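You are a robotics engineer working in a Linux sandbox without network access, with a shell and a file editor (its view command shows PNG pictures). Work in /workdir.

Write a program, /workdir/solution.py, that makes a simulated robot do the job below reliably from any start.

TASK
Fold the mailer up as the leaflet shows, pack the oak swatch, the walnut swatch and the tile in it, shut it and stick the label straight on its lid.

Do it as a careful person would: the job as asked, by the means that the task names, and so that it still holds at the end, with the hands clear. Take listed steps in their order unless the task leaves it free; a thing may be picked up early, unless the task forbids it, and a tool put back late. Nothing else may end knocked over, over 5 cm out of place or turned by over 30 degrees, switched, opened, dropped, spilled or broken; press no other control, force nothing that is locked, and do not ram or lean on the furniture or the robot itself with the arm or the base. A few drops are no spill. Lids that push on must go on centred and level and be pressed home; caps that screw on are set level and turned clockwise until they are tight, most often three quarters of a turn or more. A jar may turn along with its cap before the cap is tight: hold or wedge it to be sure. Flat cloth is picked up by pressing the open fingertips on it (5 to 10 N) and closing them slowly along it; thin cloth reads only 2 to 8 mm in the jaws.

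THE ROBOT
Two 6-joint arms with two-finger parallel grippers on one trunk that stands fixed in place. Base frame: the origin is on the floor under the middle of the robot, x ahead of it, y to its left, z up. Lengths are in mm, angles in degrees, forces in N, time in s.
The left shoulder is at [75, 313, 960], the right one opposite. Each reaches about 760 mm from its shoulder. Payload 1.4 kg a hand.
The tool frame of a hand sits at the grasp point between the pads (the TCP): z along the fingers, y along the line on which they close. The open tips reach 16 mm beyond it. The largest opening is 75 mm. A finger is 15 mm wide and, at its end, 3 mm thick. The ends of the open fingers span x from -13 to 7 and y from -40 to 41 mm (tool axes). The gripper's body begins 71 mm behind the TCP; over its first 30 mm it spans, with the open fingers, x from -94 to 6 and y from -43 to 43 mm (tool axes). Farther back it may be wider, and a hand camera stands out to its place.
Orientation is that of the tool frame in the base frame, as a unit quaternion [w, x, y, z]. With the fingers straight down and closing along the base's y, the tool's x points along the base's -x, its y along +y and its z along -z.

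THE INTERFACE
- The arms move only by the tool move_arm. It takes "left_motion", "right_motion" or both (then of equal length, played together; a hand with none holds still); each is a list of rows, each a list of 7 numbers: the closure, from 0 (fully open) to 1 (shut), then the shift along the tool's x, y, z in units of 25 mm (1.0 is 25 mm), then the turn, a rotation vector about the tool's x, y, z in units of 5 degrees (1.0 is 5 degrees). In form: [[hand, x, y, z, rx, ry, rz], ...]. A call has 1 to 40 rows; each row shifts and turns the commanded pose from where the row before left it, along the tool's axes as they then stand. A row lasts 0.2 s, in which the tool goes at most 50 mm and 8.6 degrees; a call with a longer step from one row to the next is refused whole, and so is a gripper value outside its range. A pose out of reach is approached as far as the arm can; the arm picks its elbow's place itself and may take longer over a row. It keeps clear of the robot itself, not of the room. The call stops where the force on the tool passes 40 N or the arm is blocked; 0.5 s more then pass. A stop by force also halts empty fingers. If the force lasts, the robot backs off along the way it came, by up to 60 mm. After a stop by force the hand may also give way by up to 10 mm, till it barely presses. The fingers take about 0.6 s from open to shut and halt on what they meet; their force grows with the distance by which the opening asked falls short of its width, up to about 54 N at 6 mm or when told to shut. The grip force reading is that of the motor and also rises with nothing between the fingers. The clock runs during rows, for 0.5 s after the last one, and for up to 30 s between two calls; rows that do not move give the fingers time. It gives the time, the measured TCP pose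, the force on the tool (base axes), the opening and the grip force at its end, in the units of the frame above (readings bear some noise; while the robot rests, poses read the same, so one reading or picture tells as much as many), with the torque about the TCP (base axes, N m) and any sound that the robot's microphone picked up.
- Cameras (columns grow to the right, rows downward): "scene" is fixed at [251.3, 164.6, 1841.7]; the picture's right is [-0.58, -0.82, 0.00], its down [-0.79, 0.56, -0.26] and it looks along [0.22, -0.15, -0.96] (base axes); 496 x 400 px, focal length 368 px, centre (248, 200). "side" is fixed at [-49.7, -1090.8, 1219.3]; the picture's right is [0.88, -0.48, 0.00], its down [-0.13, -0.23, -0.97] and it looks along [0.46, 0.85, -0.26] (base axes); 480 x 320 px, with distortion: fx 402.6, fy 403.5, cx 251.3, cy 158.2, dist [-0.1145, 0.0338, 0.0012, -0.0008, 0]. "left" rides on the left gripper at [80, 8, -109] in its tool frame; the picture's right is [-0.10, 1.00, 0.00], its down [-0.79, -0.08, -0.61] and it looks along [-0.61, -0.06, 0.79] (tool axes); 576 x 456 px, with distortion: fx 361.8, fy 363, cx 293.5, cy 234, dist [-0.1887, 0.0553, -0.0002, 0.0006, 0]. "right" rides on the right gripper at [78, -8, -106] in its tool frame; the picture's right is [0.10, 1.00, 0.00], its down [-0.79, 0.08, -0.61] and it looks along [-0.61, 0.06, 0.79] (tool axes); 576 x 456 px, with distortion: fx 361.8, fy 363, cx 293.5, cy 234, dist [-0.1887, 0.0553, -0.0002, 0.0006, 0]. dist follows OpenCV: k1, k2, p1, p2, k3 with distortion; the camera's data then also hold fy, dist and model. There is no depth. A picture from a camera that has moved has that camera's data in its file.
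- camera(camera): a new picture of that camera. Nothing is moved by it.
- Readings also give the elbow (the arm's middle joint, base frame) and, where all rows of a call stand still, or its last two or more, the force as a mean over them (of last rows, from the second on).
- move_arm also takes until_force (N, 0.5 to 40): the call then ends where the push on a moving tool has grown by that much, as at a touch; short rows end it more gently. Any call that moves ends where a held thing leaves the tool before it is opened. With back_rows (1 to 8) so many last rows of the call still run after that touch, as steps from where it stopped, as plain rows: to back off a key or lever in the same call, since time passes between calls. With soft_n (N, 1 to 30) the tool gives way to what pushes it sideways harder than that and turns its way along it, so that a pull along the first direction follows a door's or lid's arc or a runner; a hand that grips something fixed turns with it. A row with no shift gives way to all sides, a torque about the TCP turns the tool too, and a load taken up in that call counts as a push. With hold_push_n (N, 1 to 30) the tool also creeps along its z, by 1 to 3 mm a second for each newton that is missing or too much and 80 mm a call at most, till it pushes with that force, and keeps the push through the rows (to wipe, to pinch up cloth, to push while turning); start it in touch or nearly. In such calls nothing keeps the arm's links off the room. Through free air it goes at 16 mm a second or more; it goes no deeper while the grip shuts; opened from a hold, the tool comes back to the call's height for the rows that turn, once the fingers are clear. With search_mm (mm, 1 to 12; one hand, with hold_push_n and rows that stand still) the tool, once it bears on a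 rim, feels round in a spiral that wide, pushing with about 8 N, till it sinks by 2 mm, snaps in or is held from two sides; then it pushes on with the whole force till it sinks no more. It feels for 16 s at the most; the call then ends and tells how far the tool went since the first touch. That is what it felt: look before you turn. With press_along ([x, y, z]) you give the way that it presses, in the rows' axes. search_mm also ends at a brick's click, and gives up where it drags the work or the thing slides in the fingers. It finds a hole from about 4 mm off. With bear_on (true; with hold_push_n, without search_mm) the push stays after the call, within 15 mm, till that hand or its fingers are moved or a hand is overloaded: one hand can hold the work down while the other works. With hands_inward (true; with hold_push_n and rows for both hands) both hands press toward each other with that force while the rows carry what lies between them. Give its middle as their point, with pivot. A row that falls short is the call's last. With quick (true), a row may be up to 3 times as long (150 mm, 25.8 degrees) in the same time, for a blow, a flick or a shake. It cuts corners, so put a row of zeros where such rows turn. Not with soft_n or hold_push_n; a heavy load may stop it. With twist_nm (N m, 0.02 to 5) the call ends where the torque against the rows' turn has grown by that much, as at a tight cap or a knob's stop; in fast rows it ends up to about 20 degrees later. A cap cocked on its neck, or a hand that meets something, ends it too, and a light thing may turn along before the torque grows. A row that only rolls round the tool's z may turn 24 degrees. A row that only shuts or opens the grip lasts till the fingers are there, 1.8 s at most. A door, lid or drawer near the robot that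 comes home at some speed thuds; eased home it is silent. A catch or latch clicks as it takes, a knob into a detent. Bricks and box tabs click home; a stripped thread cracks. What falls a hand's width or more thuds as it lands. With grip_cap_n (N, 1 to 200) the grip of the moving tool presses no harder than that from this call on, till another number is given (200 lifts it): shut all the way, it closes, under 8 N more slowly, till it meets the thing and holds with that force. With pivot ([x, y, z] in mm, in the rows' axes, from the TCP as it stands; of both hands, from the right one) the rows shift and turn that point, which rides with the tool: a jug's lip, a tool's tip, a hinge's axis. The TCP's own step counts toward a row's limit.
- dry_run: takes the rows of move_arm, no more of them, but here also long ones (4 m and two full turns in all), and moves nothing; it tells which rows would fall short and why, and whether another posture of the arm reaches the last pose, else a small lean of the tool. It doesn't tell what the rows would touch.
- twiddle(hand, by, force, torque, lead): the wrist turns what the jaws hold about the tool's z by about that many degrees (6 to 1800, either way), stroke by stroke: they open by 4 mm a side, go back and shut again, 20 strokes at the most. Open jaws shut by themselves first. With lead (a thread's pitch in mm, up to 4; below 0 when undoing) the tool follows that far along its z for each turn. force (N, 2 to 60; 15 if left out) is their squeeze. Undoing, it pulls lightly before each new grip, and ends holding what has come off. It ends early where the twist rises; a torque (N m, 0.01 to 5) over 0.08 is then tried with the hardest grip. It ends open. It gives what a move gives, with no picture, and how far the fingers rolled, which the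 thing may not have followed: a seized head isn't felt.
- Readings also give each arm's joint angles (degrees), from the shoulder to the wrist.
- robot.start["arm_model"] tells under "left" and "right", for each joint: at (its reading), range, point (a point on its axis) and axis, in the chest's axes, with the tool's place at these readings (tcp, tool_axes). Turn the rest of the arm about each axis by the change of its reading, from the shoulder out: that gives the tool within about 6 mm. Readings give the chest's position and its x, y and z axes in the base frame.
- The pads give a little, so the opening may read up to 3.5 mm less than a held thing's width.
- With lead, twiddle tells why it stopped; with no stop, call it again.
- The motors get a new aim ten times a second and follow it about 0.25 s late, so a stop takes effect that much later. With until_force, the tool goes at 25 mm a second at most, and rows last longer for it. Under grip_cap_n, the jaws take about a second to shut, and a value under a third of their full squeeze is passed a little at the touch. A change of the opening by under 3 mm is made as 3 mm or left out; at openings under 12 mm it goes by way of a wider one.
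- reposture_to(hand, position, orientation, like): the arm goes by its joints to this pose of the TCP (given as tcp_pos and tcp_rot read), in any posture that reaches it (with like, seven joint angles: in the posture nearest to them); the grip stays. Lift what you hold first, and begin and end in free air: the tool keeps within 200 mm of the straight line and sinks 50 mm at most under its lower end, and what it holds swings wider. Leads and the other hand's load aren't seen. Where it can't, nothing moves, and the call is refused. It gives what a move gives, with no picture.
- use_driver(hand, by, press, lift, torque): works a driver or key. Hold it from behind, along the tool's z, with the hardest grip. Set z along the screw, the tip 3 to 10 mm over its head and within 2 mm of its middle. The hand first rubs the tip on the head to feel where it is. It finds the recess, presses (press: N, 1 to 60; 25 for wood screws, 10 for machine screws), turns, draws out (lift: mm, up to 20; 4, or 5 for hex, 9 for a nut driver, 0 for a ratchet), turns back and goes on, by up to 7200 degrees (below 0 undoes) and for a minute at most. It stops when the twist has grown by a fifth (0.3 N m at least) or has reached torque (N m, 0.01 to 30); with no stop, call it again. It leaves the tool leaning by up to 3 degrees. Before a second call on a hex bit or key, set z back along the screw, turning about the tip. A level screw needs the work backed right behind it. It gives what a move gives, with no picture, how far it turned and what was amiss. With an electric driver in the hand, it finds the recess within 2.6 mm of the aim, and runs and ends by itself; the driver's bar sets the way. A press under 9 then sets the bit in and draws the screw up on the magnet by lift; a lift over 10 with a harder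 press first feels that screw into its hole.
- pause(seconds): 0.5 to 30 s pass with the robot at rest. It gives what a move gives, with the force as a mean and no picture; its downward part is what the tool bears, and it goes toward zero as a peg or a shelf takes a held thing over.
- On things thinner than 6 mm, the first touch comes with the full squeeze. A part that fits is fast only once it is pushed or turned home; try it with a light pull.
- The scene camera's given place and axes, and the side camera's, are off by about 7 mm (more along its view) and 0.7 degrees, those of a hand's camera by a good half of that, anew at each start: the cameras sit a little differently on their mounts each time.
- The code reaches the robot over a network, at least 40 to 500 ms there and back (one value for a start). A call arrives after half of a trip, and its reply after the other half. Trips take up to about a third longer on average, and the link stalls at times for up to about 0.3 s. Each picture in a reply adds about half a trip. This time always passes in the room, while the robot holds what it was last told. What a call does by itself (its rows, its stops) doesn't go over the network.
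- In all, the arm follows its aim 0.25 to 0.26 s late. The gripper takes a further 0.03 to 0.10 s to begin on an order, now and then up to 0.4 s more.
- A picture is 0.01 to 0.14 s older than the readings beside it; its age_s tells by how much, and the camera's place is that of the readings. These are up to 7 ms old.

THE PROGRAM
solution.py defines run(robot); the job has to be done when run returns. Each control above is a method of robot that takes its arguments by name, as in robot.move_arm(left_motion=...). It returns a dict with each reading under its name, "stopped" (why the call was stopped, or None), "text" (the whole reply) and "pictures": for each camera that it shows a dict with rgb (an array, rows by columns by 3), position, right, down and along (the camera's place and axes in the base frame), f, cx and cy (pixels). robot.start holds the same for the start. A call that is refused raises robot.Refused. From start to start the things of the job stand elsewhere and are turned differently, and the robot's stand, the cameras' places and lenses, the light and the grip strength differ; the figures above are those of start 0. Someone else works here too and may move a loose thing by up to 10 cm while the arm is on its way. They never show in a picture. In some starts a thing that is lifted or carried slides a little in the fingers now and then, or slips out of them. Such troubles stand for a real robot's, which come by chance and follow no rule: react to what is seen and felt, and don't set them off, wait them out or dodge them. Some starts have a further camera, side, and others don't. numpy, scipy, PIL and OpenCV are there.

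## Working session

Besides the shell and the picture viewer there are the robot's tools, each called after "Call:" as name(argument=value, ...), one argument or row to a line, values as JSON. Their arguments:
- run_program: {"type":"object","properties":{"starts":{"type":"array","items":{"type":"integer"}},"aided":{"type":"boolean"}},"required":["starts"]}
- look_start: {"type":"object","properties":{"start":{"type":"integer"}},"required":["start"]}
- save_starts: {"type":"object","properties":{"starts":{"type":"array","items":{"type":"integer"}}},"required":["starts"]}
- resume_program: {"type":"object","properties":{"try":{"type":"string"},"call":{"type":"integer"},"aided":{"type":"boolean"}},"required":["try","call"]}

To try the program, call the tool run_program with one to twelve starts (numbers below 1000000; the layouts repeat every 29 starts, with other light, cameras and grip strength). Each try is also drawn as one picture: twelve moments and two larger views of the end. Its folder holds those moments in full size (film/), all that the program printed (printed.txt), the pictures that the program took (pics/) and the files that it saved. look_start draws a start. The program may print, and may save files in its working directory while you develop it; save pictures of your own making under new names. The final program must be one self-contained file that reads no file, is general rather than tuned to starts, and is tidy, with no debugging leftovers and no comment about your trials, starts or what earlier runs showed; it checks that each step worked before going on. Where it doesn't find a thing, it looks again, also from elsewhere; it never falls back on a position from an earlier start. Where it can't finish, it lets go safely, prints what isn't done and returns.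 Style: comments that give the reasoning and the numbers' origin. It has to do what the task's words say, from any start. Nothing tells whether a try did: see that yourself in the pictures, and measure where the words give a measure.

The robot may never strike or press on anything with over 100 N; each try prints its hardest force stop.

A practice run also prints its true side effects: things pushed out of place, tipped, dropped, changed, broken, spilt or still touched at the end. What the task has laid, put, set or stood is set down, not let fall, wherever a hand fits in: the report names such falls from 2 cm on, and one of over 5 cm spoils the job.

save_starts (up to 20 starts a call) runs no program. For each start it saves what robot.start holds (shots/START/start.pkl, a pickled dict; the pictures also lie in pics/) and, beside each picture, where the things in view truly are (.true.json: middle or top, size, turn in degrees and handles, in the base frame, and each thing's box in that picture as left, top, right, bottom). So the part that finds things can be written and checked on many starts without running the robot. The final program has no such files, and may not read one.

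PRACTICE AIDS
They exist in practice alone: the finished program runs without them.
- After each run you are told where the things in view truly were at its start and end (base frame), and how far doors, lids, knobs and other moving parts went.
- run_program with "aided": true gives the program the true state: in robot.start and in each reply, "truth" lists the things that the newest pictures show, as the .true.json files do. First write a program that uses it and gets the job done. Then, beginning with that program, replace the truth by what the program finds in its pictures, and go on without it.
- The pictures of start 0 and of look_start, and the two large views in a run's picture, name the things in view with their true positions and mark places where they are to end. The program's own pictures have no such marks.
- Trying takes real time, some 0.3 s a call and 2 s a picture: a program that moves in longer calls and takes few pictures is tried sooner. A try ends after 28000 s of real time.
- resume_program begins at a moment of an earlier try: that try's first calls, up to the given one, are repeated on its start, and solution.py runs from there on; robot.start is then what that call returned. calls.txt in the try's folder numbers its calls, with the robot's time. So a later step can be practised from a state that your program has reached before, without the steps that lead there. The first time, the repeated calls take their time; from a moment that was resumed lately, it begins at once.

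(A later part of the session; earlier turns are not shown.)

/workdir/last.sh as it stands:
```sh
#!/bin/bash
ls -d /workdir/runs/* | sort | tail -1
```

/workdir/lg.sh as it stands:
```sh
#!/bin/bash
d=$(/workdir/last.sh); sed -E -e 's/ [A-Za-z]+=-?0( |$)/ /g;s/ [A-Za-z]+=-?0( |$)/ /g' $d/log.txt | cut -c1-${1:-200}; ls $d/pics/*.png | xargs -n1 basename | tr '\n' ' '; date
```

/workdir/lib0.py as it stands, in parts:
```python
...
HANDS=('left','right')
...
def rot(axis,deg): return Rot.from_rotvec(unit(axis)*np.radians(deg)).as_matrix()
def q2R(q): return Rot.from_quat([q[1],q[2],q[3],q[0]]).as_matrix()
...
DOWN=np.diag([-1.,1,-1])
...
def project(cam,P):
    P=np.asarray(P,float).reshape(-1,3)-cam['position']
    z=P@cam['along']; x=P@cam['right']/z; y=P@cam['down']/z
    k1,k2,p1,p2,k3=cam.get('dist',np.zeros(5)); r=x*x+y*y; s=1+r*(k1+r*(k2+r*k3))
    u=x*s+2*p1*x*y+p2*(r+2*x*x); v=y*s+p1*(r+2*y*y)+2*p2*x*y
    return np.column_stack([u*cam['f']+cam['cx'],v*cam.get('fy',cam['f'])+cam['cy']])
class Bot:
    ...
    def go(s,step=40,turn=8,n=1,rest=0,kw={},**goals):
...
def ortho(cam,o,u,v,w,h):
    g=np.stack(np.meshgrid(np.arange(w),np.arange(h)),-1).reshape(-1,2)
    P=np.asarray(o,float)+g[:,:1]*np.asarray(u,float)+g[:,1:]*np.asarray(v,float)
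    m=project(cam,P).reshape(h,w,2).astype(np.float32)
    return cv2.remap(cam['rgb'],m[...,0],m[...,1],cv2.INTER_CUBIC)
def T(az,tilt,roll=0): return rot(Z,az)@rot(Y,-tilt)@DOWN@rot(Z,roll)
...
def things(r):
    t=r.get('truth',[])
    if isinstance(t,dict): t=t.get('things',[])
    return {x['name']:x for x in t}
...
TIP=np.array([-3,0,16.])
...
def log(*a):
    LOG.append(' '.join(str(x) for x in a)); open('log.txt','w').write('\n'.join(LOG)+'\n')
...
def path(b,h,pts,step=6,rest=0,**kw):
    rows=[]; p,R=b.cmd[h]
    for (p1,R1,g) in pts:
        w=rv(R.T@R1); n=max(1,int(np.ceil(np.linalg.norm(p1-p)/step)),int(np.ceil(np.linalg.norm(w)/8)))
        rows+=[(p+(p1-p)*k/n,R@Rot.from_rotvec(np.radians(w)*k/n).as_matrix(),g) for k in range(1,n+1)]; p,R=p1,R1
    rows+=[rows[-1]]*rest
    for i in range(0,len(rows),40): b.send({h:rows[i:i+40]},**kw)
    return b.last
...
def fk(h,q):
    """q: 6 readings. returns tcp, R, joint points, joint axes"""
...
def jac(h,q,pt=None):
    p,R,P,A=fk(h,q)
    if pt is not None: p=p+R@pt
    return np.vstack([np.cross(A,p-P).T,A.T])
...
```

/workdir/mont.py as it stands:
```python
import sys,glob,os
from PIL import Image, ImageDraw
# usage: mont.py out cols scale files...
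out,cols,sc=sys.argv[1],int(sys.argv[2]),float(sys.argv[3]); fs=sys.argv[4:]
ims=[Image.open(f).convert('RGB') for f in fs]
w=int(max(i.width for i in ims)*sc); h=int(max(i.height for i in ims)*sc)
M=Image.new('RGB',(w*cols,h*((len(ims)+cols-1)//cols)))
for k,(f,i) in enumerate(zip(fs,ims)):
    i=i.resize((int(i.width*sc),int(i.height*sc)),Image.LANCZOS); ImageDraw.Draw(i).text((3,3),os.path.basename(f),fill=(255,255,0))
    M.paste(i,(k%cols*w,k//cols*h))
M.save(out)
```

```bash
cd /workdir && cat > cal.py <<'E'
from lib0 import *
from scipy.optimize import least_squares
import sys
HALF=[(0,-109),(5,-110.3),(8.7,-114),(10,-119),(90,-119),(90,-117.5),(118,-116),(142,-102),(142,-59.5),None,(142,-57),(156.4,-57),None,(163,-53.5),(225,-50.5),(225,-39),None,(227,-39),(227,-19),None,(225,-19),(225,19),None,(227,19),(227,39),None,(225,39),(225,50.5),(163,53.5),None,(156.4,57),(142,57),None,(142,59.5),(142,102),(118,116),(90,117.5),None,(98,128),(112,138),(124,152),(136,170),(137,204),(82,223),None,(77,232),(77,265),None,(55,286),(0,286)]
def samples(step=4):
    P=[];N=[]
    for a,b in zip(HALF,HALF[1:]):
        if a is None or b is None: continue
        a=np.array(a,float);b=np.array(b,float);L=np.linalg.norm(b-a);n=max(1,int(L/step));d=(b-a)/L
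        for k in range(n):
            p=a+(b-a)*(k+.5)/n; nn=np.array([d[1],-d[0]])
            P+=[p,p*[-1,1]];N+=[nn,nn*[-1,1]]
    return np.array(P),np.array(N)
SP,SN=samples()
def feat(rgb):
    f=cv2.GaussianBlur(rgb.astype(np.float32),(0,0),.7)+2
    c=(f[...,0]-f[...,2])/(f[...,0]+f[...,2]); return c,f.max(2)
def moved(cam,x):
    c=dict(cam); Q=Rot.from_rotvec(np.radians(x[3:])).as_matrix()
    c['position']=cam['position']+x[:3]
    for k in('right','down','along'): c[k]=Q@cam[k]
    return c
def bil(im,p): return cv2.remap(im,p[...,0].astype(np.float32),p[...,1].astype(np.float32),cv2.INTER_LINEAR,borderMode=cv2.BORDER_CONSTANT,borderValue=np.nan)
def ortho_cam(cam):
    R=np.column_stack([cam['right'],cam['down'],cam['along']]); U,_,Vt=np.linalg.svd(R); R=U@Vt
    c=dict(cam); c['right'],c['down'],c['along']=R.T; return c
def pnp(cam,o,M,verbose=False):
    cam=ortho_cam(cam)
    c,v=feat(cam['rgb']); H,W=c.shape
    top=np.percentile(c[v>80],90); dark=cv2.dilate(((v<0.55*np.median(v[c>top*.8]))&(c<top*.6)).astype(np.uint8)&cv2.morphologyEx((v<0.55*np.median(v[c>top*.8])).astype(np.uint8),cv2.MORPH_OPEN,np.ones((7,7))),np.ones((7,7)))>0
    g=np.clip(c/top,-.2,1).astype(np.float32); g[dark]=np.nan
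    P=o+np.c_[SP,np.full(len(SP),2.6)]@M.T; N=np.c_[SN,np.zeros(len(SP))]@M.T
    x=np.zeros(6)
    # coarse shift
    p=project(cam,P); n=project(cam,P+N)-p; n/=np.linalg.norm(n,axis=1)[:,None]
    ok=((P-cam['position'])@cam['along']>40)&(np.abs(p-[W/2,H/2])<[W/2+40,H/2+40]).all(1)
    sh=np.stack(np.meshgrid(np.arange(-48,49,3),np.arange(-48,49,3)),-1).reshape(-1,1,2)
    sc=np.nansum(bil(g,p[ok]-5*n[ok]+sh)-bil(g,p[ok]+5*n[ok]+sh),1); s=sh[sc.argmax(),0]
    x[3:]=np.degrees((-s[0]*cam['down']+s[1]*cam['right'])/cam['f'])
    for L in (14,10,7,5,4,3,3):
        k=moved(cam,x)
        near=((k['position']-P)*N).sum(1)>0
        Pz=P-np.outer(near,[0,0,1.3])
        p=project(k,Pz); t=project(k,Pz+np.cross(Z,N))-p; t/=np.linalg.norm(t,axis=1)[:,None]; n=np.c_[t[:,1],-t[:,0]]; n*=np.sign(((project(k,Pz+N)-p)*n).sum(1))[:,None]
        d=np.arange(-L-2,L+2.01,.5); pr=bil(g,p[:,None]+n[:,None]*d[None,:,None])
        st=(pr[:,:-8]+pr[:,2:-6]-pr[:,6:-2]-pr[:,8:])/2; bad=np.isnan(st).any(1)|((P-k['position'])@k['along']<40)|(np.linalg.norm((P-k['position'])-np.outer((P-k['position'])@k['along'],k['along']),axis=1)>1.3*((P-k['position'])@k['along']))
        st=np.nan_to_num(st); i=st.argmax(1); w=np.clip(st-st.max(1)[:,None]*.7,0,None)*(np.abs(np.arange(st.shape[1])-i[:,None])<6)
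        e=(w*d[4:-4]).sum(1)/(w.sum(1)+1e-9); ok=~bad&(st.max(1)>.35)
        q=p+n*e[:,None]
        f=lambda x:np.r_[((project(moved(cam,x),Pz[ok])-q[ok])*n[ok]).sum(1),x[:3]/30,x[3:]/10]
        r=least_squares(f,x,loss='cauchy',f_scale=L/5); x=r.x
    res=f(x)[:-6]
    cov=np.linalg.inv(r.jac.T@r.jac)
    return moved(cam,x),x,res,np.sqrt(np.diag(cov)),(SP[ok],SN[ok],Pz[ok],q[ok],n[ok])
if __name__=='__main__':
    OUT={}
    for s in (0,29,14,22):
        V=pickle.load(open('runs/012_start%d/views.pkl'%s,'rb'))
        m=[x for x in json.load(open('shots/%d/pics/000_scene.true.json'%(s%29)))['things'] if x['name']=='mailer'][0]
        for h,r,pic,cmd in V:
            if 'mailer' in things(r): m=things(r)['mailer']
        o=np.array(m['centre']);o[2]=740;M=rot(Z,m['yaw']); OUT[s]=[]
        for h,r,pic,cmd in V:
            k,x,res,sd,E=pnp(pic,o,M)
            p=np.array(r[h+'_tcp_pos']);R=q2R(r[h+'_tcp_rot']);Q=Rot.from_rotvec(np.radians(x[3:])).as_matrix()
            t=p+R@TIP; t2=k['position']+Q@(t-pic['position'])
            if s in(0,14): print(s,h[0],'n',len(res),'rms %.2f'%np.median(np.abs(res)),'dcam',x[:3],'drot',x[3:],'tool',R.T@x[3:],'dtip',t2-t,'sd',sd[:3].max().round(1))
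            OUT[s].append((h,r,pic,k,x,sd,E,o,M))
    pickle.dump(OUT,open('v/cal.pkl','wb'))
E
time python3 cal.py
```

```text
0 r n 161 rms 0.32 dcam [ 3.1  3.8 18.4] drot [-1.7 -1.9  2.2] tool [ 1.6  1.5 -2.6] dtip [ 3.8  0.4 16.1] sd 0.7
0 r n 140 rms 0.19 dcam [ 6.4 -5.1 10.4] drot [-0.6 -2.4  2.5] tool [ 2.   0.2 -2.9] dtip [ 6.3 -5.9  9.7] sd 2.2
0 r n 244 rms 0.23 dcam [ 3.3 -4.3 14.6] drot [-1.5 -2.5  2.1] tool [ 1.8  0.6 -3.1] dtip [ 2.8 -5.4 13. ] sd 0.6
0 r n 157 rms 0.21 dcam [-5.1 -4.6 12.8] drot [-2.1 -2.2  2.5] tool [ 2.6 -0.6 -2.9] dtip [-3.9 -5.9 12.7] sd 1.4
0 r n 218 rms 0.23 dcam [-1.2 -7.9  6.6] drot [-1.4 -2.8  2.1] tool [ 1.9 -0.7 -3.2] dtip [-0.7 -7.3  7.8] sd 0.6
0 r n 157 rms 0.30 dcam [-7.8 -1.   9.4] drot [-1.9 -2.1  2.4] tool [ 2.1 -1.2 -2.8] dtip [-5.6 -1.3 10.8] sd 1.1
0 r n 171 rms 0.31 dcam [-2.  -3.7  9.6] drot [-1.2 -2.   2.7] tool [ 1.9 -0.8 -2.9] dtip [-0.9 -2.9 10.6] sd 0.6
0 r n 118 rms 0.24 dcam [ 0.2 -4.2 11.2] drot [-0.5 -2.1  2.9] tool [ 1.8 -1.  -2.9] dtip [ 0.8 -2.7 12.4] sd 2.0
0 r n 107 rms 0.21 dcam [-10.7   2.8  11. ] drot [-1.7 -1.4  2.5] tool [ 1.4 -1.6 -2.5] dtip [-8.3  4.1 13.3] sd 1.4
0 r n 122 rms 0.24 dcam [-12.4  -2.5   8.7] drot [-2.3 -2.1  1.4] tool [ 1.8 -1.6 -2.5] dtip [-10.2  -3.   11.7] sd 2.3
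0 r n 116 rms 0.15 dcam [ 1.2 -5.9 11.9] drot [-1.5 -2.3  1.8] tool [ 1.7  0.2 -2.9] dtip [ 0.7 -6.4 11. ] sd 1.4
0 r n 120 rms 0.21 dcam [ 9.  -4.9 11.5] drot [-0.6 -2.8  2.1] tool [ 1.7  1.  -2.9] dtip [ 8.7 -6.6  9.1] sd 1.6
0 r n 122 rms 0.29 dcam [ 7.8  4.  15.5] drot [-0.8 -1.9  2.9] tool [ 1.7  1.  -2.9] dtip [ 7.4  1.5 13.7] sd 0.6
0 r n 166 rms 0.29 dcam [-3.  -8.4  2.6] drot [-1.3 -3.   2.2] tool [ 1.8 -0.7 -3.4] dtip [-2.3 -7.7  3.9] sd 0.6
0 l n 201 rms 0.24 dcam [-14.8  -5.1  -2.6] drot [ 0.3 -2.8  3.2] tool [-1.2 -3.6 -1.9] dtip [-5.3 -0.6  0.5] sd 0.8
0 l n 191 rms 0.38 dcam [-10.5 -11.1  -4.9] drot [-2.5 -3.5  3.2] tool [ 1.  -3.4 -4. ] dtip [-4.6 -8.4  2.7] sd 0.7
0 l n 171 rms 0.20 dcam [-11.3  -8.5  -7.1] drot [-2.8 -3.2  3.2] tool [ 0.7 -3.6 -3.9] dtip [-3.9 -7.1  0.8] sd 0.8
0 l n 180 rms 0.33 dcam [-11.2 -11.3  -2.3] drot [-2.5 -2.6  2.9] tool [ 2.  -2.9 -3. ] dtip [-6.3 -9.3  3.7] sd 1.7
0 l n 203 rms 0.26 dcam [ -9.  -12.6  -3.7] drot [-3.  -3.3  3. ] tool [ 1.7 -2.8 -4.3] dtip [-5.5 -9.6  3. ] sd 1.4
0 l n 209 rms 0.37 dcam [ -9.4 -11.9  -2.7] drot [-3. -3.  3.] tool [ 1.5 -3.1 -3.9] dtip [-5.1 -8.8  4.6] sd 1.0
0 l n 143 rms 0.22 dcam [-17.5  -1.3  -1.3] drot [-2.5 -3.8  2.8] tool [-3.5 -1.3 -3.8] dtip [-5.6 -5.6  3.8] sd 0.5
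0 l n 214 rms 0.27 dcam [-15.3  -7.1  -4.2] drot [-1.5 -3.2  3.1] tool [-2.2 -3.3 -2.6] dtip [-4.5 -6.9  1.2] sd 0.5
0 l n 156 rms 0.28 dcam [-15.8  -3.2  -3.6] drot [-1.9 -3.3  3.3] tool [-3.  -2.2 -3.4] dtip [-3.7 -6.   0.5] sd 0.7
0 l n 161 rms 0.24 dcam [-14.4  -3.3  -5.6] drot [-3.  -2.5  3. ] tool [-2.  -3.3 -3.1] dtip [-5.5 -3.6  3.2] sd 1.7
0 l n 109 rms 0.17 dcam [-14.5  -5.3  -6. ] drot [-1.8 -2.8  3.1] tool [-1.5 -3.5 -2.5] dtip [-4.4 -5.5 -0.2] sd 2.2
0 l n 186 rms 0.32 dcam [-10.2 -11.6  -2.6] drot [-2.  -3.1  3. ] tool [ 1.6 -3.3 -3.1] dtip [-4.5 -8.8  4.1] sd 0.9
0 l n 151 rms 0.19 dcam [-14.4  -3.4  -3.4] drot [-2.  -2.7  3.3] tool [-2.4 -3.  -2.7] dtip [-3.8 -4.1  2.5] sd 0.9
0 l n 134 rms 0.31 dcam [-15.    0.7  -3.2] drot [-3.  -2.6  3.1] tool [-3.3 -1.9 -3.2] dtip [-4.6 -4.2  2.7] sd 1.9
14 r n 107 rms 0.27 dcam [16.5 -0.9  7.2] drot [-2.8  0.3  1.6] tool [-0.7  2.9 -1.2] dtip [13.7 -7.8  3.6] sd 0.8
14 r n 211 rms 0.23 dcam [11.9 -5.7  5.4] drot [-2.8  0.7  1.6] tool [-0.1  3.1 -1.2] dtip [  7.6 -10.8   0.3] sd 0.6
14 r n 180 rms 0.23 dcam [  7.  -14.   -2.4] drot [-3.   0.3  0.8] tool [ 2.5  1.6 -0.9] dtip [  5.3 -17.   -7.3] sd 1.0
14 r n 254 rms 0.29 dcam [  8.3 -10.8   4. ] drot [-2.6  0.9  1.1] tool [ 1.3  2.5 -0.9] dtip [  5.1 -13.4  -1.5] sd 0.7
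14 r n 131 rms 0.23 dcam [11.1 -7.3  6.2] drot [-3.   0.2  1.5] tool [ 1.6  2.5 -1.7] dtip [  8.9 -12.4   2.4] sd 0.8
14 r n 169 rms 0.25 dcam [ 9.5 -6.4  6.2] drot [-2.9  1.2  1.1] tool [-0.8  2.8 -1.6] dtip [ 5.6 -9.8 -0.6] sd 0.7
14 r n 181 rms 0.29 dcam [14.1 -7.1  5. ] drot [-2.8  0.7  1.1] tool [-1.3  2.7 -0.6] dtip [ 10.7 -11.7  -0.5] sd 0.4
14 r n 218 rms 0.34 dcam [ 6.  -9.2  2.1] drot [-2.4  0.8  1.1] tool [ 1.9  2.  -0.3] dtip [  3.  -11.8  -3.1] sd 0.7
14 r n 136 rms 0.27 dcam [12.7 -8.2  2.8] drot [-2.4  0.1  1.4] tool [ 1.2  2.4 -0.6] dtip [  9.8 -12.4  -1.6] sd 0.6
14 r n 133 rms 0.24 dcam [12.  -8.2  4.2] drot [-2.8  0.   1. ] tool [-0.5  2.6 -1.4] dtip [ 10.2 -13.5  -1.1] sd 1.9
14 r n 98 rms 0.24 dcam [10.6 -8.2  2.8] drot [-2.2 -0.2  1. ] tool [-0.1  2.3 -0.8] dtip [  9.2 -12.7  -1.2] sd 3.6
14 r n 148 rms 0.39 dcam [  6.1 -10.2   5.7] drot [-3.2  0.7  1.5] tool [ 2.3  1.6 -2.2] dtip [  4.  -13.4   2.6] sd 0.8
14 r n 137 rms 0.23 dcam [  1.4 -12.   -3.2] drot [-3.2  0.3  1.3] tool [ 2.7  0.2 -2.1] dtip [  0.6 -14.6  -4.6] sd 2.1
14 r n 149 rms 0.22 dcam [  3.3 -14.6  -0.1] drot [-3.   0.6  1.3] tool [ 2.2  0.6 -2.4] dtip [  2.2 -15.8  -1.9] sd 0.9
14 l n 133 rms 0.23 dcam [ 4.5  2.7 -2.8] drot [ 1.3  0.8 -0.6] tool [0.8 1.  1. ] dtip [ 2.1  5.6 -4.6] sd 0.7
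14 l n 146 rms 0.20 dcam [ 2.9  2.6 -2.4] drot [ 1.1  0.5 -0.9] tool [-0.2  1.2  0.9] dtip [ 0.7  4.  -4.6] sd 0.9
14 l n 118 rms 0.23 dcam [ 5.4  3.2 -3.6] drot [ 0.9  0.8 -0.7] tool [0.6 1.  0.8] dtip [ 2.7  5.1 -5.1] sd 1.4
14 l n 136 rms 0.25 dcam [ 5.7  6.3 -2. ] drot [ 1.3  0.6 -0.8] tool [-0.3  1.4  0.7] dtip [ 3.5  7.9 -4.5] sd 1.9
14 l n 114 rms 0.15 dcam [ 2.2  1.9 -3.5] drot [ 1.4  0.9 -0.7] tool [-1.3  0.9  1. ] dtip [ 0.5  3.  -5.6] sd 1.2
14 l n 136 rms 0.20 dcam [ 4.4  4.8 -2.1] drot [ 1.3  0.3 -0.6] tool [-0.1  1.3  0.6] dtip [ 2.8  6.5 -4.7] sd 1.6
14 l n 137 rms 0.24 dcam [ 3.5  4.6 -4.4] drot [ 1.1  0.1 -0.4] tool [0.3 1.  0.6] dtip [ 2.6  6.7 -6.3] sd 1.5
14 l n 147 rms 0.24 dcam [ 1.8  4.4 -4. ] drot [ 1.3  0.8 -0.7] tool [-1.   0.8  1.1] dtip [ 0.4  5.2 -5.5] sd 1.9
14 l n 152 rms 0.34 dcam [ 3.4  5.8 -2.9] drot [ 0.5  0.9 -1. ] tool [-0.6  1.   0.8] dtip [ 0.9  5.4 -4.4] sd 1.9
14 l n 131 rms 0.23 dcam [ 7.2  8.7 -3.5] drot [ 0.9  0.9 -1.3] tool [0.5 1.2 1.3] dtip [ 3.8  8.4 -6.1] sd 1.5
14 l n 170 rms 0.36 dcam [ 6.   5.  -2.9] drot [ 0.8  0.9 -0.6] tool [-0.2  1.1  0.7] dtip [ 3.6  6.2 -4.4] sd 1.0
14 l n 193 rms 0.27 dcam [-0.1 -0.7  0. ] drot [ 1.   0.5 -0.5] tool [-0.8  0.8  0.3] dtip [-1.5  0.  -2.1] sd 0.9
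14 l n 146 rms 0.26 dcam [ 3.6  5.4 -2.8] drot [ 1.2  0.8 -0.9] tool [-0.9  1.1  0.9] dtip [ 1.6  5.8 -5. ] sd 0.9
14 l n 193 rms 0.29 dcam [ 1.5  3.2 -2.4] drot [ 1.   0.6 -0.8] tool [-0.3  1.   1. ] dtip [-0.3  3.3 -4.7] sd 0.6
real	0m12.539s
user	0m12.300s
sys	0m0.701s
```

```bash
cd /workdir && cat > cal2.py <<'E'
from cal import *
np.set_printoptions(precision=2)
OUT=pickle.load(open('v/cal.pkl','rb'))
ex=lambda w:Rot.from_rotvec(np.radians(w)).as_matrix()
def model(h,r,pic,P):
    q=np.array(r[h+'_joint angles'])[[0,1,3,4,5,6]]; p=np.array(r[h+'_tcp_pos']);R=q2R(r[h+'_tcp_rot'])
    pic=ortho_cam(pic)
    C=np.column_stack([pic['right'],pic['down'],pic['along']]); c=pic['position']
    # camera mount
    c=c+R@P.get('ct',np.zeros(3)); C=R@ex(P.get('cr',np.zeros(3)))@R.T@C
    _,_,JP,JA=fk(h,q)
    dq=P.get('q',np.zeros(6)).copy()
    if 'sag' in P:
        m=[(JP[2],1.2),(JP[3],1.0),(p-R@[44,0,90],0.9)]
        tau=np.array([sum(np.cross(a-JP[i],-Z*w*9.8)@JA[i] for k,(a,w) in enumerate(m) if k>=(0,0,1,2,2,2)[i])/1000 for i in range(6)])
        dq+=P['sag']*tau
    if 'gain' in P: dq+=P['gain']*(q-[20,30,90,50,90,0])/50
    if 'play' in P: dq+=P['play']*np.clip(r['dir'],-1,1)
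    for i in range(5,-1,-1):
        Q=ex(JA[i]*dq[i]); c=JP[i]+Q@(c-JP[i]); C=Q@C
    o=np.array([400,0,800.]); Q=ex(P.get('br',np.zeros(3))); c=o+Q@(c-o)+P.get('bt',np.zeros(3)); C=Q@C
    k=dict(pic);k['position']=c;k['right'],k['down'],k['along']=C.T; return k
SZ=dict(ct=(3,5),cr=(3,.6),q=(6,2),br=(3,4),bt=(3,20),sag=(6,.5),gain=(6,1),play=(6,.3))
def fit(D,keys):
    sig=np.concatenate([np.full(*SZ[k]) for k in keys]).astype(float)
    def un(x):
        P={};i=0
        for k in keys: P[k]=x[i:i+SZ[k][0]]; i+=SZ[k][0]
        return P
    def f(x):
        P=un(x);R=[]
        for h,r,pic,k,_,sd,E,o,M in D:
            Pz,q,n=E[2:]; R.append(((project(model(h,r,pic,P),Pz[::2])-q[::2])*n[::2]).sum(1))
        return np.r_[np.concatenate(R),x/sig*2]
    r=least_squares(f,np.zeros(len(sig)),loss='soft_l1',x_scale=sig); P=un(r.x)
    e=[]
    for h,rr,pic,k,_,sd,E,o,M in D:
        m=model(h,rr,pic,P); t=np.array(rr[h+'_tcp_pos'])-pic['position']; l=np.array([t@pic[a] for a in('right','down','along')])
        tp=lambda c:c['position']+l@np.array([c['right'],c['down'],c['along']])
        e.append(tp(m)-tp(k))
    return P,np.sqrt(np.mean(np.clip(r.fun[:-len(sig)],-4,4)**2)),np.array(e)
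if __name__=='__main__':
  for s in OUT:
    for h in HANDS:
        D=[d for d in OUT[s] if d[0]==h]
        for keys in (['br','bt'],['br','bt','ct','cr'],['br','bt','ct','cr','q'],['br','bt','ct','cr','q','sag']):
            P,rms,e=fit(D,keys); print(s,h[0],'%.2f'%rms,np.sqrt((e**2).mean(0)),P if len(keys) in (5,6) and s in (0,14) else '')
E
time python3 cal2.py 2>&1 | sed 's/array//g'
```

```text
0 l 2.79 [2.68 3.4  2.98] 
0 l 2.13 [1.07 1.4  3.15] 
0 l 1.10 [0.89 1.49 0.67] {'br': ([-0.18, -1.48,  0.46]), 'bt': ([-13.43,   2.08,  10.79]), 'ct': ([ 2.28,  1.19, -3.41]), 'cr': ([-0.02, -0.13, -0.22]), 'q': ([ 0.18,  2.33, -0.79, -3.7 ,  0.16,  2.8 ])}
0 l 0.98 [0.68 1.43 0.59] {'br': ([-0.02, -1.4 ,  0.66]), 'bt': ([-11.46,   0.73,   8.73]), 'ct': ([1.96, 1.33, 0.77]), 'cr': ([-0.04, -0.13, -0.27]), 'q': ([ 0.18,  0.42, -0.77, -3.32,  0.05,  2.57]), 'sag': ([ 0.  ,  0.05,  0.2 ,  0.04,  1.39, -0.  ])}
0 r 3.26 [6.26 3.36 5.47] 
0 r 1.88 [0.97 1.24 1.47] 
0 r 1.04 [1.05 1.49 1.55] {'br': ([-0.02, -0.85, -0.11]), 'bt': ([-1.65,  6.03,  6.01]), 'ct': ([  6.41,  -2.6 , -16.93]), 'cr': ([ 0.18, -0.06, -0.05]), 'q': ([ 0.39,  1.59, -0.31, -1.43,  1.42, -2.37])}
0 r 1.01 [1.05 1.57 1.61] {'br': ([ 0.01, -0.93, -0.15]), 'bt': ([-2.2 ,  5.59,  7.51]), 'ct': ([  6.13,  -2.74, -14.89]), 'cr': ([ 0.15,  0.01, -0.05]), 'q': ([ 0.38,  1.5 , -0.28, -1.37,  1.38, -2.4 ]), 'sag': ([-0.  ,  0.01, -0.04,  0.45,  0.39, -0.  ])}
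29 l 3.03 [3.36 3.92 4.32] 
29 l 2.15 [0.96 1.64 3.17] 
29 l 1.09 [0.98 1.35 0.53] 
29 l 0.98 [0.77 1.27 0.5 ] 
29 r 3.23 [2.82 2.93 2.88] 
29 r 1.76 [1.13 1.14 1.46] 
29 r 1.00 [1.1  1.21 1.34] 
29 r 0.97 [1.1  1.31 1.37] 
14 l 2.19 [2.37 3.31 2.25] 
14 l 1.72 [1.27 2.67 1.32] 
14 l 1.03 [0.99 1.6  0.65] {'br': ([ 0.  , -1.14,  0.26]), 'bt': ([ 8.38, -1.3 ,  5.54]), 'ct': ([ 1.08, -0.98, -0.32]), 'cr': ([-0.3 ,  0.07,  0.12]), 'q': ([-0.35,  1.38,  0.19,  0.65, -0.46, -1.13])}
14 l 0.92 [0.84 1.27 0.66] {'br': ([ 0.33, -0.66,  0.39]), 'bt': ([11.28, -2.31, -4.87]), 'ct': ([ 0.2 , -0.76,  0.38]), 'cr': ([-0.3 ,  0.25,  0.08]), 'q': ([-0.37, -2.19,  1.33,  0.97, -0.62, -1.36]), 'sag': ([ 0.  ,  0.12,  0.03,  0.35,  0.45, -0.  ])}
14 r 2.98 [3.81 2.21 4.69] 
14 r 2.52 [1.73 2.39 2.09] 
14 r 1.25 [1.21 1.41 0.93] {'br': ([ 0.03, -1.08,  0.55]), 'bt': ([12.03,  4.25,  1.25]), 'ct': ([ 1.98, -4.52, -9.02]), 'cr': ([ 0.01, -0.25, -0.04]), 'q': ([-0.05,  1.37, -0.25,  2.43,  1.21, -1.  ])}
14 r 1.17 [1.19 1.08 1.03] {'br': ([-0.01, -1.09,  0.52]), 'bt': ([12.52,  3.91, -0.8 ]), 'ct': ([ 1.67, -4.91, -5.75]), 'cr': ([-0.08, -0.16, -0.04]), 'q': ([-0.07, -0.26,  0.68,  2.78,  1.06, -1.04]), 'sag': ([-0.  ,  0.08, -0.17,  0.85,  0.97,  0.01])}
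22 l 3.26 [5.26 3.58 6.07] 
22 l 2.66 [2.2  2.38 3.29] 
22 l 1.05 [0.76 1.17 0.75] 
22 l 0.97 [0.68 0.99 0.82] 
22 r 3.37 [4.67 5.91 2.57] 
22 r 2.97 [4.74 2.06 4.26] 
22 r 1.04 [1.09 1.52 1.27] 
22 r 0.91 [1.01 1.28 1.11] 
real	0m36.174s
user	0m58.201s
sys	0m0.196s
```

```bash
cd /workdir && cat > t.py <<'E'
from cal2 import *
ims=[]
for s in (0,29,14,22):
    row=[]
    for h in HANDS:
        D=[d for d in OUT[s] if d[0]==h]
        P,rms,e=fit(D,['br','bt','ct','cr','q']); print(s,h[0],P)
        A=np.max([d[2]['rgb'].max(2) for d in D[::2]],0); B=np.max([d[2]['rgb'].max(2) for d in D[1::2]],0)
        im=np.dstack([A,B,A]).copy()
        h,r,pic=D[0][:3]; p=np.array(r[h+'_tcp_pos']);R=q2R(r[h+'_tcp_rot'])
        k=dict(pic); k2=dict(pic); k2['position']=pic['position']+R@P['ct']
        for kk,col in((k,(0,0,255)),(k2,(0,255,0))):
          for y in(-37.5,0,37.5):
            for x in (-13,7):
                q=project(kk,p+R@[x,y,16])[0]; cv2.circle(im,tuple(np.round(q).astype(int)),1,col,-1)
        row.append(cv2.resize(im[160:270,160:440],None,fx=2.5,fy=2.5,interpolation=cv2.INTER_CUBIC))
    ims.append(np.hstack(row))
cv2.imwrite('v/a.png',np.vstack(ims))
E
python3 t.py 2>&1 | sed 's/array//g'
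```

```text
0 l {'br': ([-0.18, -1.48,  0.46]), 'bt': ([-13.43,   2.08,  10.79]), 'ct': ([ 2.28,  1.19, -3.41]), 'cr': ([-0.02, -0.13, -0.22]), 'q': ([ 0.18,  2.33, -0.79, -3.7 ,  0.16,  2.8 ])}
0 r {'br': ([-0.02, -0.85, -0.11]), 'bt': ([-1.65,  6.03,  6.01]), 'ct': ([  6.41,  -2.6 , -16.93]), 'cr': ([ 0.18, -0.06, -0.05]), 'q': ([ 0.39,  1.59, -0.31, -1.43,  1.42, -2.37])}
29 l {'br': ([-0.22, -1.68,  0.35]), 'bt': ([-12.48,   2.9 ,  13.29]), 'ct': ([-1.72, -1.31,  2.91]), 'cr': ([ 0.3 , -0.37, -0.07]), 'q': ([ 0.15,  2.57, -0.74, -3.88,  0.05,  3.26])}
29 r {'br': ([-0.1 , -0.69, -0.07]), 'bt': ([-3.  ,  4.07,  4.09]), 'ct': ([-2.81,  0.8 ,  1.67]), 'cr': ([-0.21,  0.27, -0.02]), 'q': ([ 0.38,  1.12, -0.25, -1.24,  1.47, -3.31])}
14 l {'br': ([ 0.  , -1.14,  0.26]), 'bt': ([ 8.38, -1.3 ,  5.54]), 'ct': ([ 1.08, -0.98, -0.32]), 'cr': ([-0.3 ,  0.07,  0.12]), 'q': ([-0.35,  1.38,  0.19,  0.65, -0.46, -1.13])}
14 r {'br': ([ 0.03, -1.08,  0.55]), 'bt': ([12.03,  4.25,  1.25]), 'ct': ([ 1.98, -4.52, -9.02]), 'cr': ([ 0.01, -0.25, -0.04]), 'q': ([-0.05,  1.37, -0.25,  2.43,  1.21, -1.  ])}
22 l {'br': ([-1.11, -1.93, -0.21]), 'bt': ([20.23,  1.16,  7.05]), 'ct': ([-4.77, -5.62, -3.52]), 'cr': ([ 0.29, -0.36, -0.01]), 'q': ([-0.56,  2.19,  0.08,  3.87, -1.78,  1.7 ])}
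22 r {'br': ([ 0.5 , -0.98,  0.58]), 'bt': ([-6.48,  3.5 ,  8.97]), 'ct': ([-2.54,  2.18, -6.67]), 'cr': ([-0.24,  0.  ,  0.05]), 'q': ([ 0.79,  2.05, -0.74, -0.95,  4.29,  4.46])}
```

View /workdir/v/a.png

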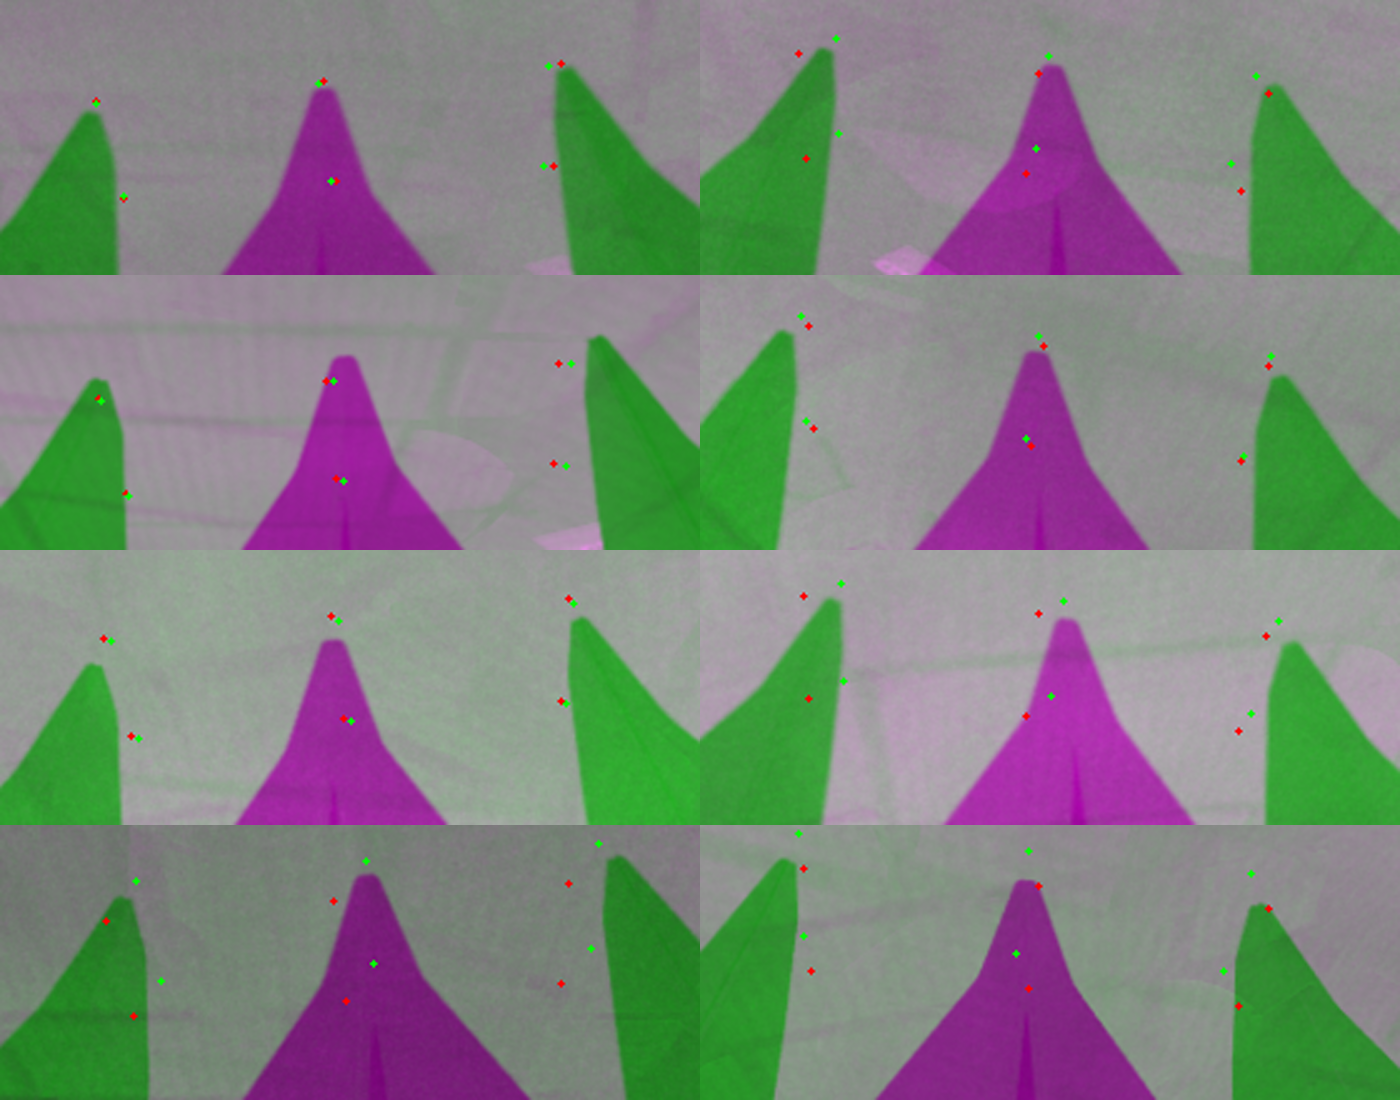

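```bash
cd /workdir && cat > e8.py <<'E'
def run(robot):
    b=Bot(robot); V=[]
    t=things(robot.start); L=t['label']; c=np.array(L['centre']); log(L)
    def snap(h):
        r=robot.camera(camera=h); V.append((h,{k:v for k,v in b.last.items() if k not in('pictures','text')},r['pictures'][h]))
    b.go(left=([300,400,1000],DOWN,0),right=([380,-180,900],DOWN,0))
    b.go(left=([380,120,1000],T(-90,66),0),rest=3); snap('left')
    b.go(right=([380,-180,900],T(90,0),0),rest=3); snap('left')
    b.go(right=([380,-180,900],T(90,0),1),rest=5); snap('left')
    b.go(right=([380,-180,900],T(-60,0),0),rest=3); snap('left')
    b.go(left=([300,400,1000],DOWN,0))
    for az,tl,d in ((0,20,[-60,0,110]),(0,60,[-120,0,70]),(-20,75,[-130,30,50])):
        b.go(right=(c+d,T(az,tl),0),rest=3); snap('right')
    b.go(right=([480,-200,1000],T(0,40),0),rest=3);b.go(right=([520,-50,930],T(0,60),0),rest=3); snap('right')
    pickle.dump(V,open('views.pkl','wb'))
    import os
    log(os.getcwd(),os.path.exists('/workdir/lib0.py'))
E
cat lib0.py e8.py > solution.py
```

```text
(no output)
```

Call:
run_program(
  starts=[0],
  aided=true,
)

```text
start 0: the program ran to its end; ended at 33 s after 19 calls; force stops 0; side effects: none; picture: runs/013_start0/film.png
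truly, at the start (base frame, mm): mailer middle [438.0, -3.0, 741.0], turned -88.0 degrees; oak swatch middle [640.0, 194.0, 748.0], turned 129.0 degrees; mailer inside top [442.0, -2.0, 743.0], turned -88.0 degrees; walnut swatch middle [683.0, 360.0, 748.0], turned 10.0 degrees; tile middle [446.0, 298.0, 748.0], turned 61.0 degrees; label middle [642.0, -330.0, 815.0], turned -105.0 degrees; mailer front wall middle [350.0, -5.0, 741.0], turned to -0.0 degrees (shut 90.0, open 0.0); mailer right front ear middle [355.0, -120.0, 741.0], turned to -0.0 degrees (shut 90.0, open 0.0); mailer left front ear middle [348.0, 110.0, 741.0], turned to -0.0 degrees (shut 90.0, open 0.0); mailer right outer wall middle [442.0, -127.0, 741.0], turned to -0.0 degrees (shut 90.0, open 0.0); mailer right wall top middle [443.0, -162.0, 741.0], turned to 0.0 degrees (shut 90.0, open 0.0); mailer right inner wall middle [444.0, -197.0, 741.0], turned to 0.0 degrees (shut 90.0, open 0.0); mailer left outer wall middle [434.0, 122.0, 741.0], turned to -0.0 degrees (shut 90.0, open 0.0); mailer back wall middle [526.0, 0.0, 741.0], turned to -0.0 degrees (shut 90.0, open 0.0); mailer right back ear middle [528.0, -115.0, 741.0], turned to 0.0 degrees (shut 90.0, open 0.0); mailer left wall top middle [433.0, 157.0, 741.0], turned to 0.0 degrees (shut 90.0, open 0.0)
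truly, at the end (base frame, mm): mailer middle [438.0, -3.0, 741.0], turned -88.0 degrees; oak swatch middle [640.0, 194.0, 748.0], turned 129.0 degrees; mailer inside top [442.0, -2.0, 743.0], turned -88.0 degrees; walnut swatch middle [683.0, 360.0, 748.0], turned 10.0 degrees; tile middle [446.0, 298.0, 748.0], turned 61.0 degrees; label middle [642.0, -330.0, 815.0], turned -105.0 degrees; mailer back wall middle [526.0, 0.0, 741.0], turned to -0.0 degrees (shut 90.0, open 0.0); mailer right back ear middle [528.0, -115.0, 741.0], turned to 0.0 degrees (shut 90.0, open 0.0); mailer right outer wall middle [442.0, -127.0, 741.0], turned to -0.0 degrees (shut 90.0, open 0.0); mailer lid middle [612.0, 3.0, 741.0], turned to -0.0 degrees (shut 90.0, open 0.0); mailer right lid wing middle [616.0, -102.0, 741.0], turned to 0.0 degrees (shut 90.0, open 0.0); mailer right wall top middle [443.0, -162.0, 741.0], turned to 0.0 degrees (shut 90.0, open 0.0); mailer right inner wall middle [444.0, -197.0, 741.0], turned to 0.0 degrees (shut 90.0, open 0.0); mailer left back ear middle [521.0, 115.0, 741.0], turned to 0.0 degrees (shut 90.0, open 0.0); mailer front wall middle [350.0, -5.0, 741.0], turned to -0.0 degrees (shut 90.0, open 0.0); mailer right front ear middle [355.0, -120.0, 741.0], turned to -0.0 degrees (shut 90.0, open 0.0)
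truly, parts that move: mailer front wall turns from 90 (shut) to 0 (open) degrees: -0 at the start, -0 to -0 on the way, -0 at the end; mailer right front ear turns from 90 (shut) to 0 (open) degrees: -0 at the start, -0 to -0 on the way, -0 at the end; mailer left front ear turns from 90 (shut) to 0 (open) degrees: -0 at the start, -0 to -0 on the way, -0 at the end; mailer right outer wall turns from 90 (shut) to 0 (open) degrees: -0 at the start, -0 to -0 on the way, -0 at the end; mailer right wall top turns from 90 (shut) to 0 (open) degrees: 0 at the start, 0 to 0 on the way, 0 at the end; mailer right inner wall turns from 90 (shut) to 0 (open) degrees: 0 at the start, 0 to 0 on the way, 0 at the end; mailer left outer wall turns from 90 (shut) to 0 (open) degrees: -0 at the start, -0 to -0 on the way, -0 at the end; mailer back wall turns from 90 (shut) to 0 (open) degrees: -0 at the start, -0 to -0 on the way, -0 at the end
```

```bash
cd /workdir && ./lg.sh 300 && python3 mont.py v/a.png 4 0.75 $(ls runs/013_start0/pics/*.png | grep -v /000_)
```

```text
{'name': 'label', 'centre': [642.0, -330.0, 815.0], 'size': [80.0, 70.0, 0.0], 'yaw': -105.0, 'tilt': 0, 'foot_top_z': [815.0, 816.0]}
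/workdir/runs/013_start0 True
000_left.png 000_right.png 000_scene.png 000_side.png 004_left.png 006_left.png 009_left.png 012_left.png 016_right.png 018_right.png 020_right.png 024_right.png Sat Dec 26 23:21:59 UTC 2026
```

View /workdir/v/a.png

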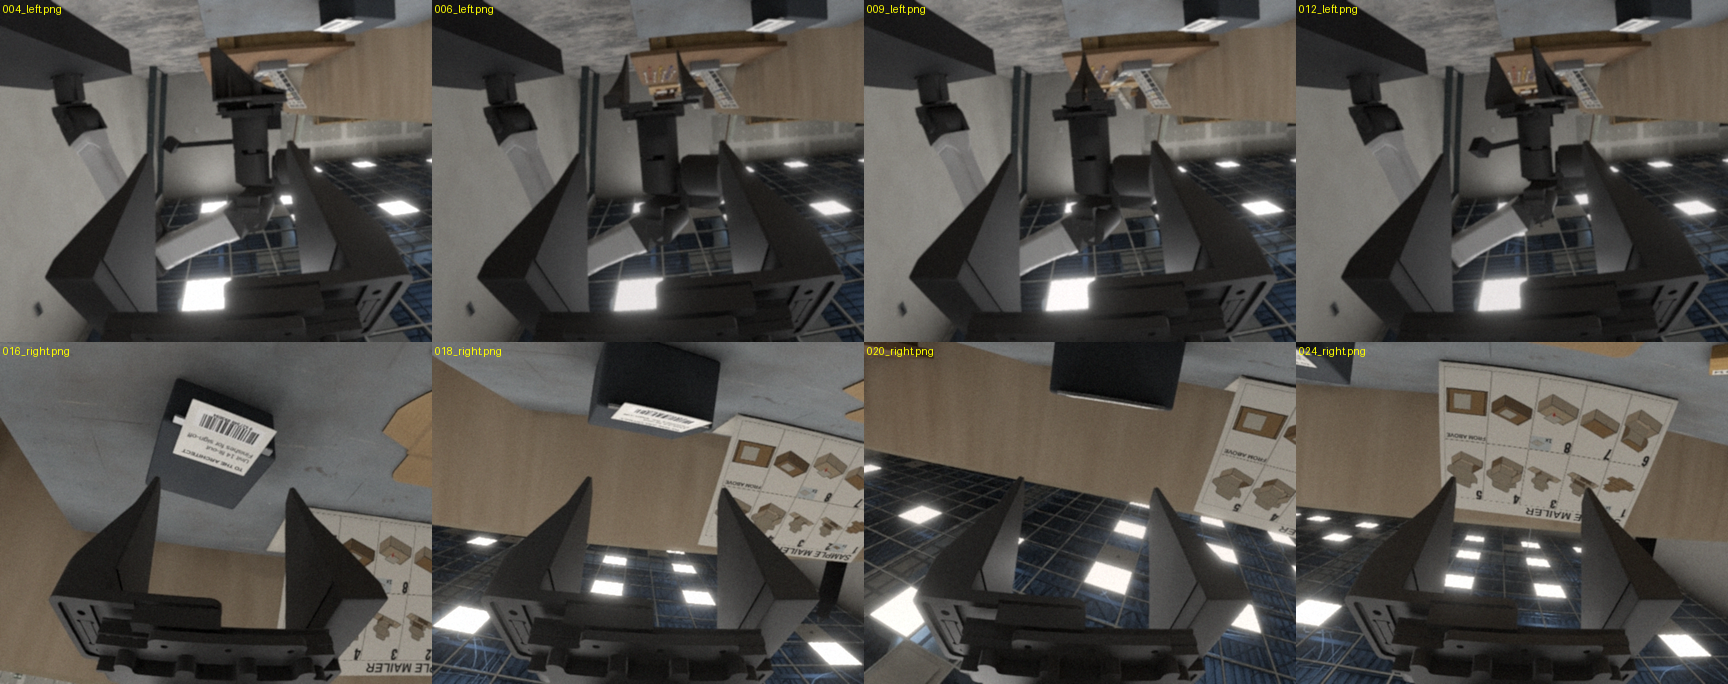

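```bash
cd /workdir && cat > t.py <<'E'
from lib0 import *
V=pickle.load(open('runs/013_start0/views.pkl','rb'))
ims=[]
for i,(ax,off) in enumerate(((0,-38),(1,-30),(1,-30))):
    h,r,pic=V[i]; p=np.array(r['right_tcp_pos']);R=q2R(r['right_tcp_rot'])
    n=R[:,1-ax]; o=p+(n*0 if ax==0 else R[:,0]*-20)
    S=1.6;u=R[:,ax]/S;v=R[:,2]/S
    im=ortho(pic,o-160*R[:,ax]-330*R[:,2],u,v,int(300*S),int(370*S))[:,:,::-1].copy()
    im=(255*(im/255.)**.55).astype(np.uint8)
    for x in range(-160,140,20):
        cv2.line(im,(int((x+160)*S),0),(int((x+160)*S),900),(0,200,255) if x==0 else (120,160,120),1) if x%40==0 else 0; cv2.putText(im,str(x),(int((x+160)*S)-10,12),0,.35,(0,0,255)) if x%40==0 else 0
    for z in range(-320,40,40):
        cv2.line(im,(0,int((z+330)*S)),(900,int((z+330)*S)),(0,200,255) if z==0 else (120,160,120),1); cv2.putText(im,str(z),(0,int((z+330)*S)),0,.35,(0,0,255))
    ims.append(im)
a=np.hstack(ims)
l=cv2.resize(V[7][2]['rgb'][::-1,::-1,::-1][265:440,50:400],None,fx=2.7,fy=2.7,interpolation=cv2.INTER_CUBIC)
m=cv2.resize(V[4][2]['rgb'][::-1,::-1,::-1][230:420,190:385],None,fx=2.5,fy=2.5,interpolation=cv2.INTER_CUBIC)
b=np.zeros((480,a.shape[1],3),np.uint8); b[:l.shape[0],:l.shape[1]]=l; b[:m.shape[0],-m.shape[1]:]=m
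cv2.imwrite('v/a.png',np.vstack([a,b]))
E
python3 t.py
```

```text
(no output)
```

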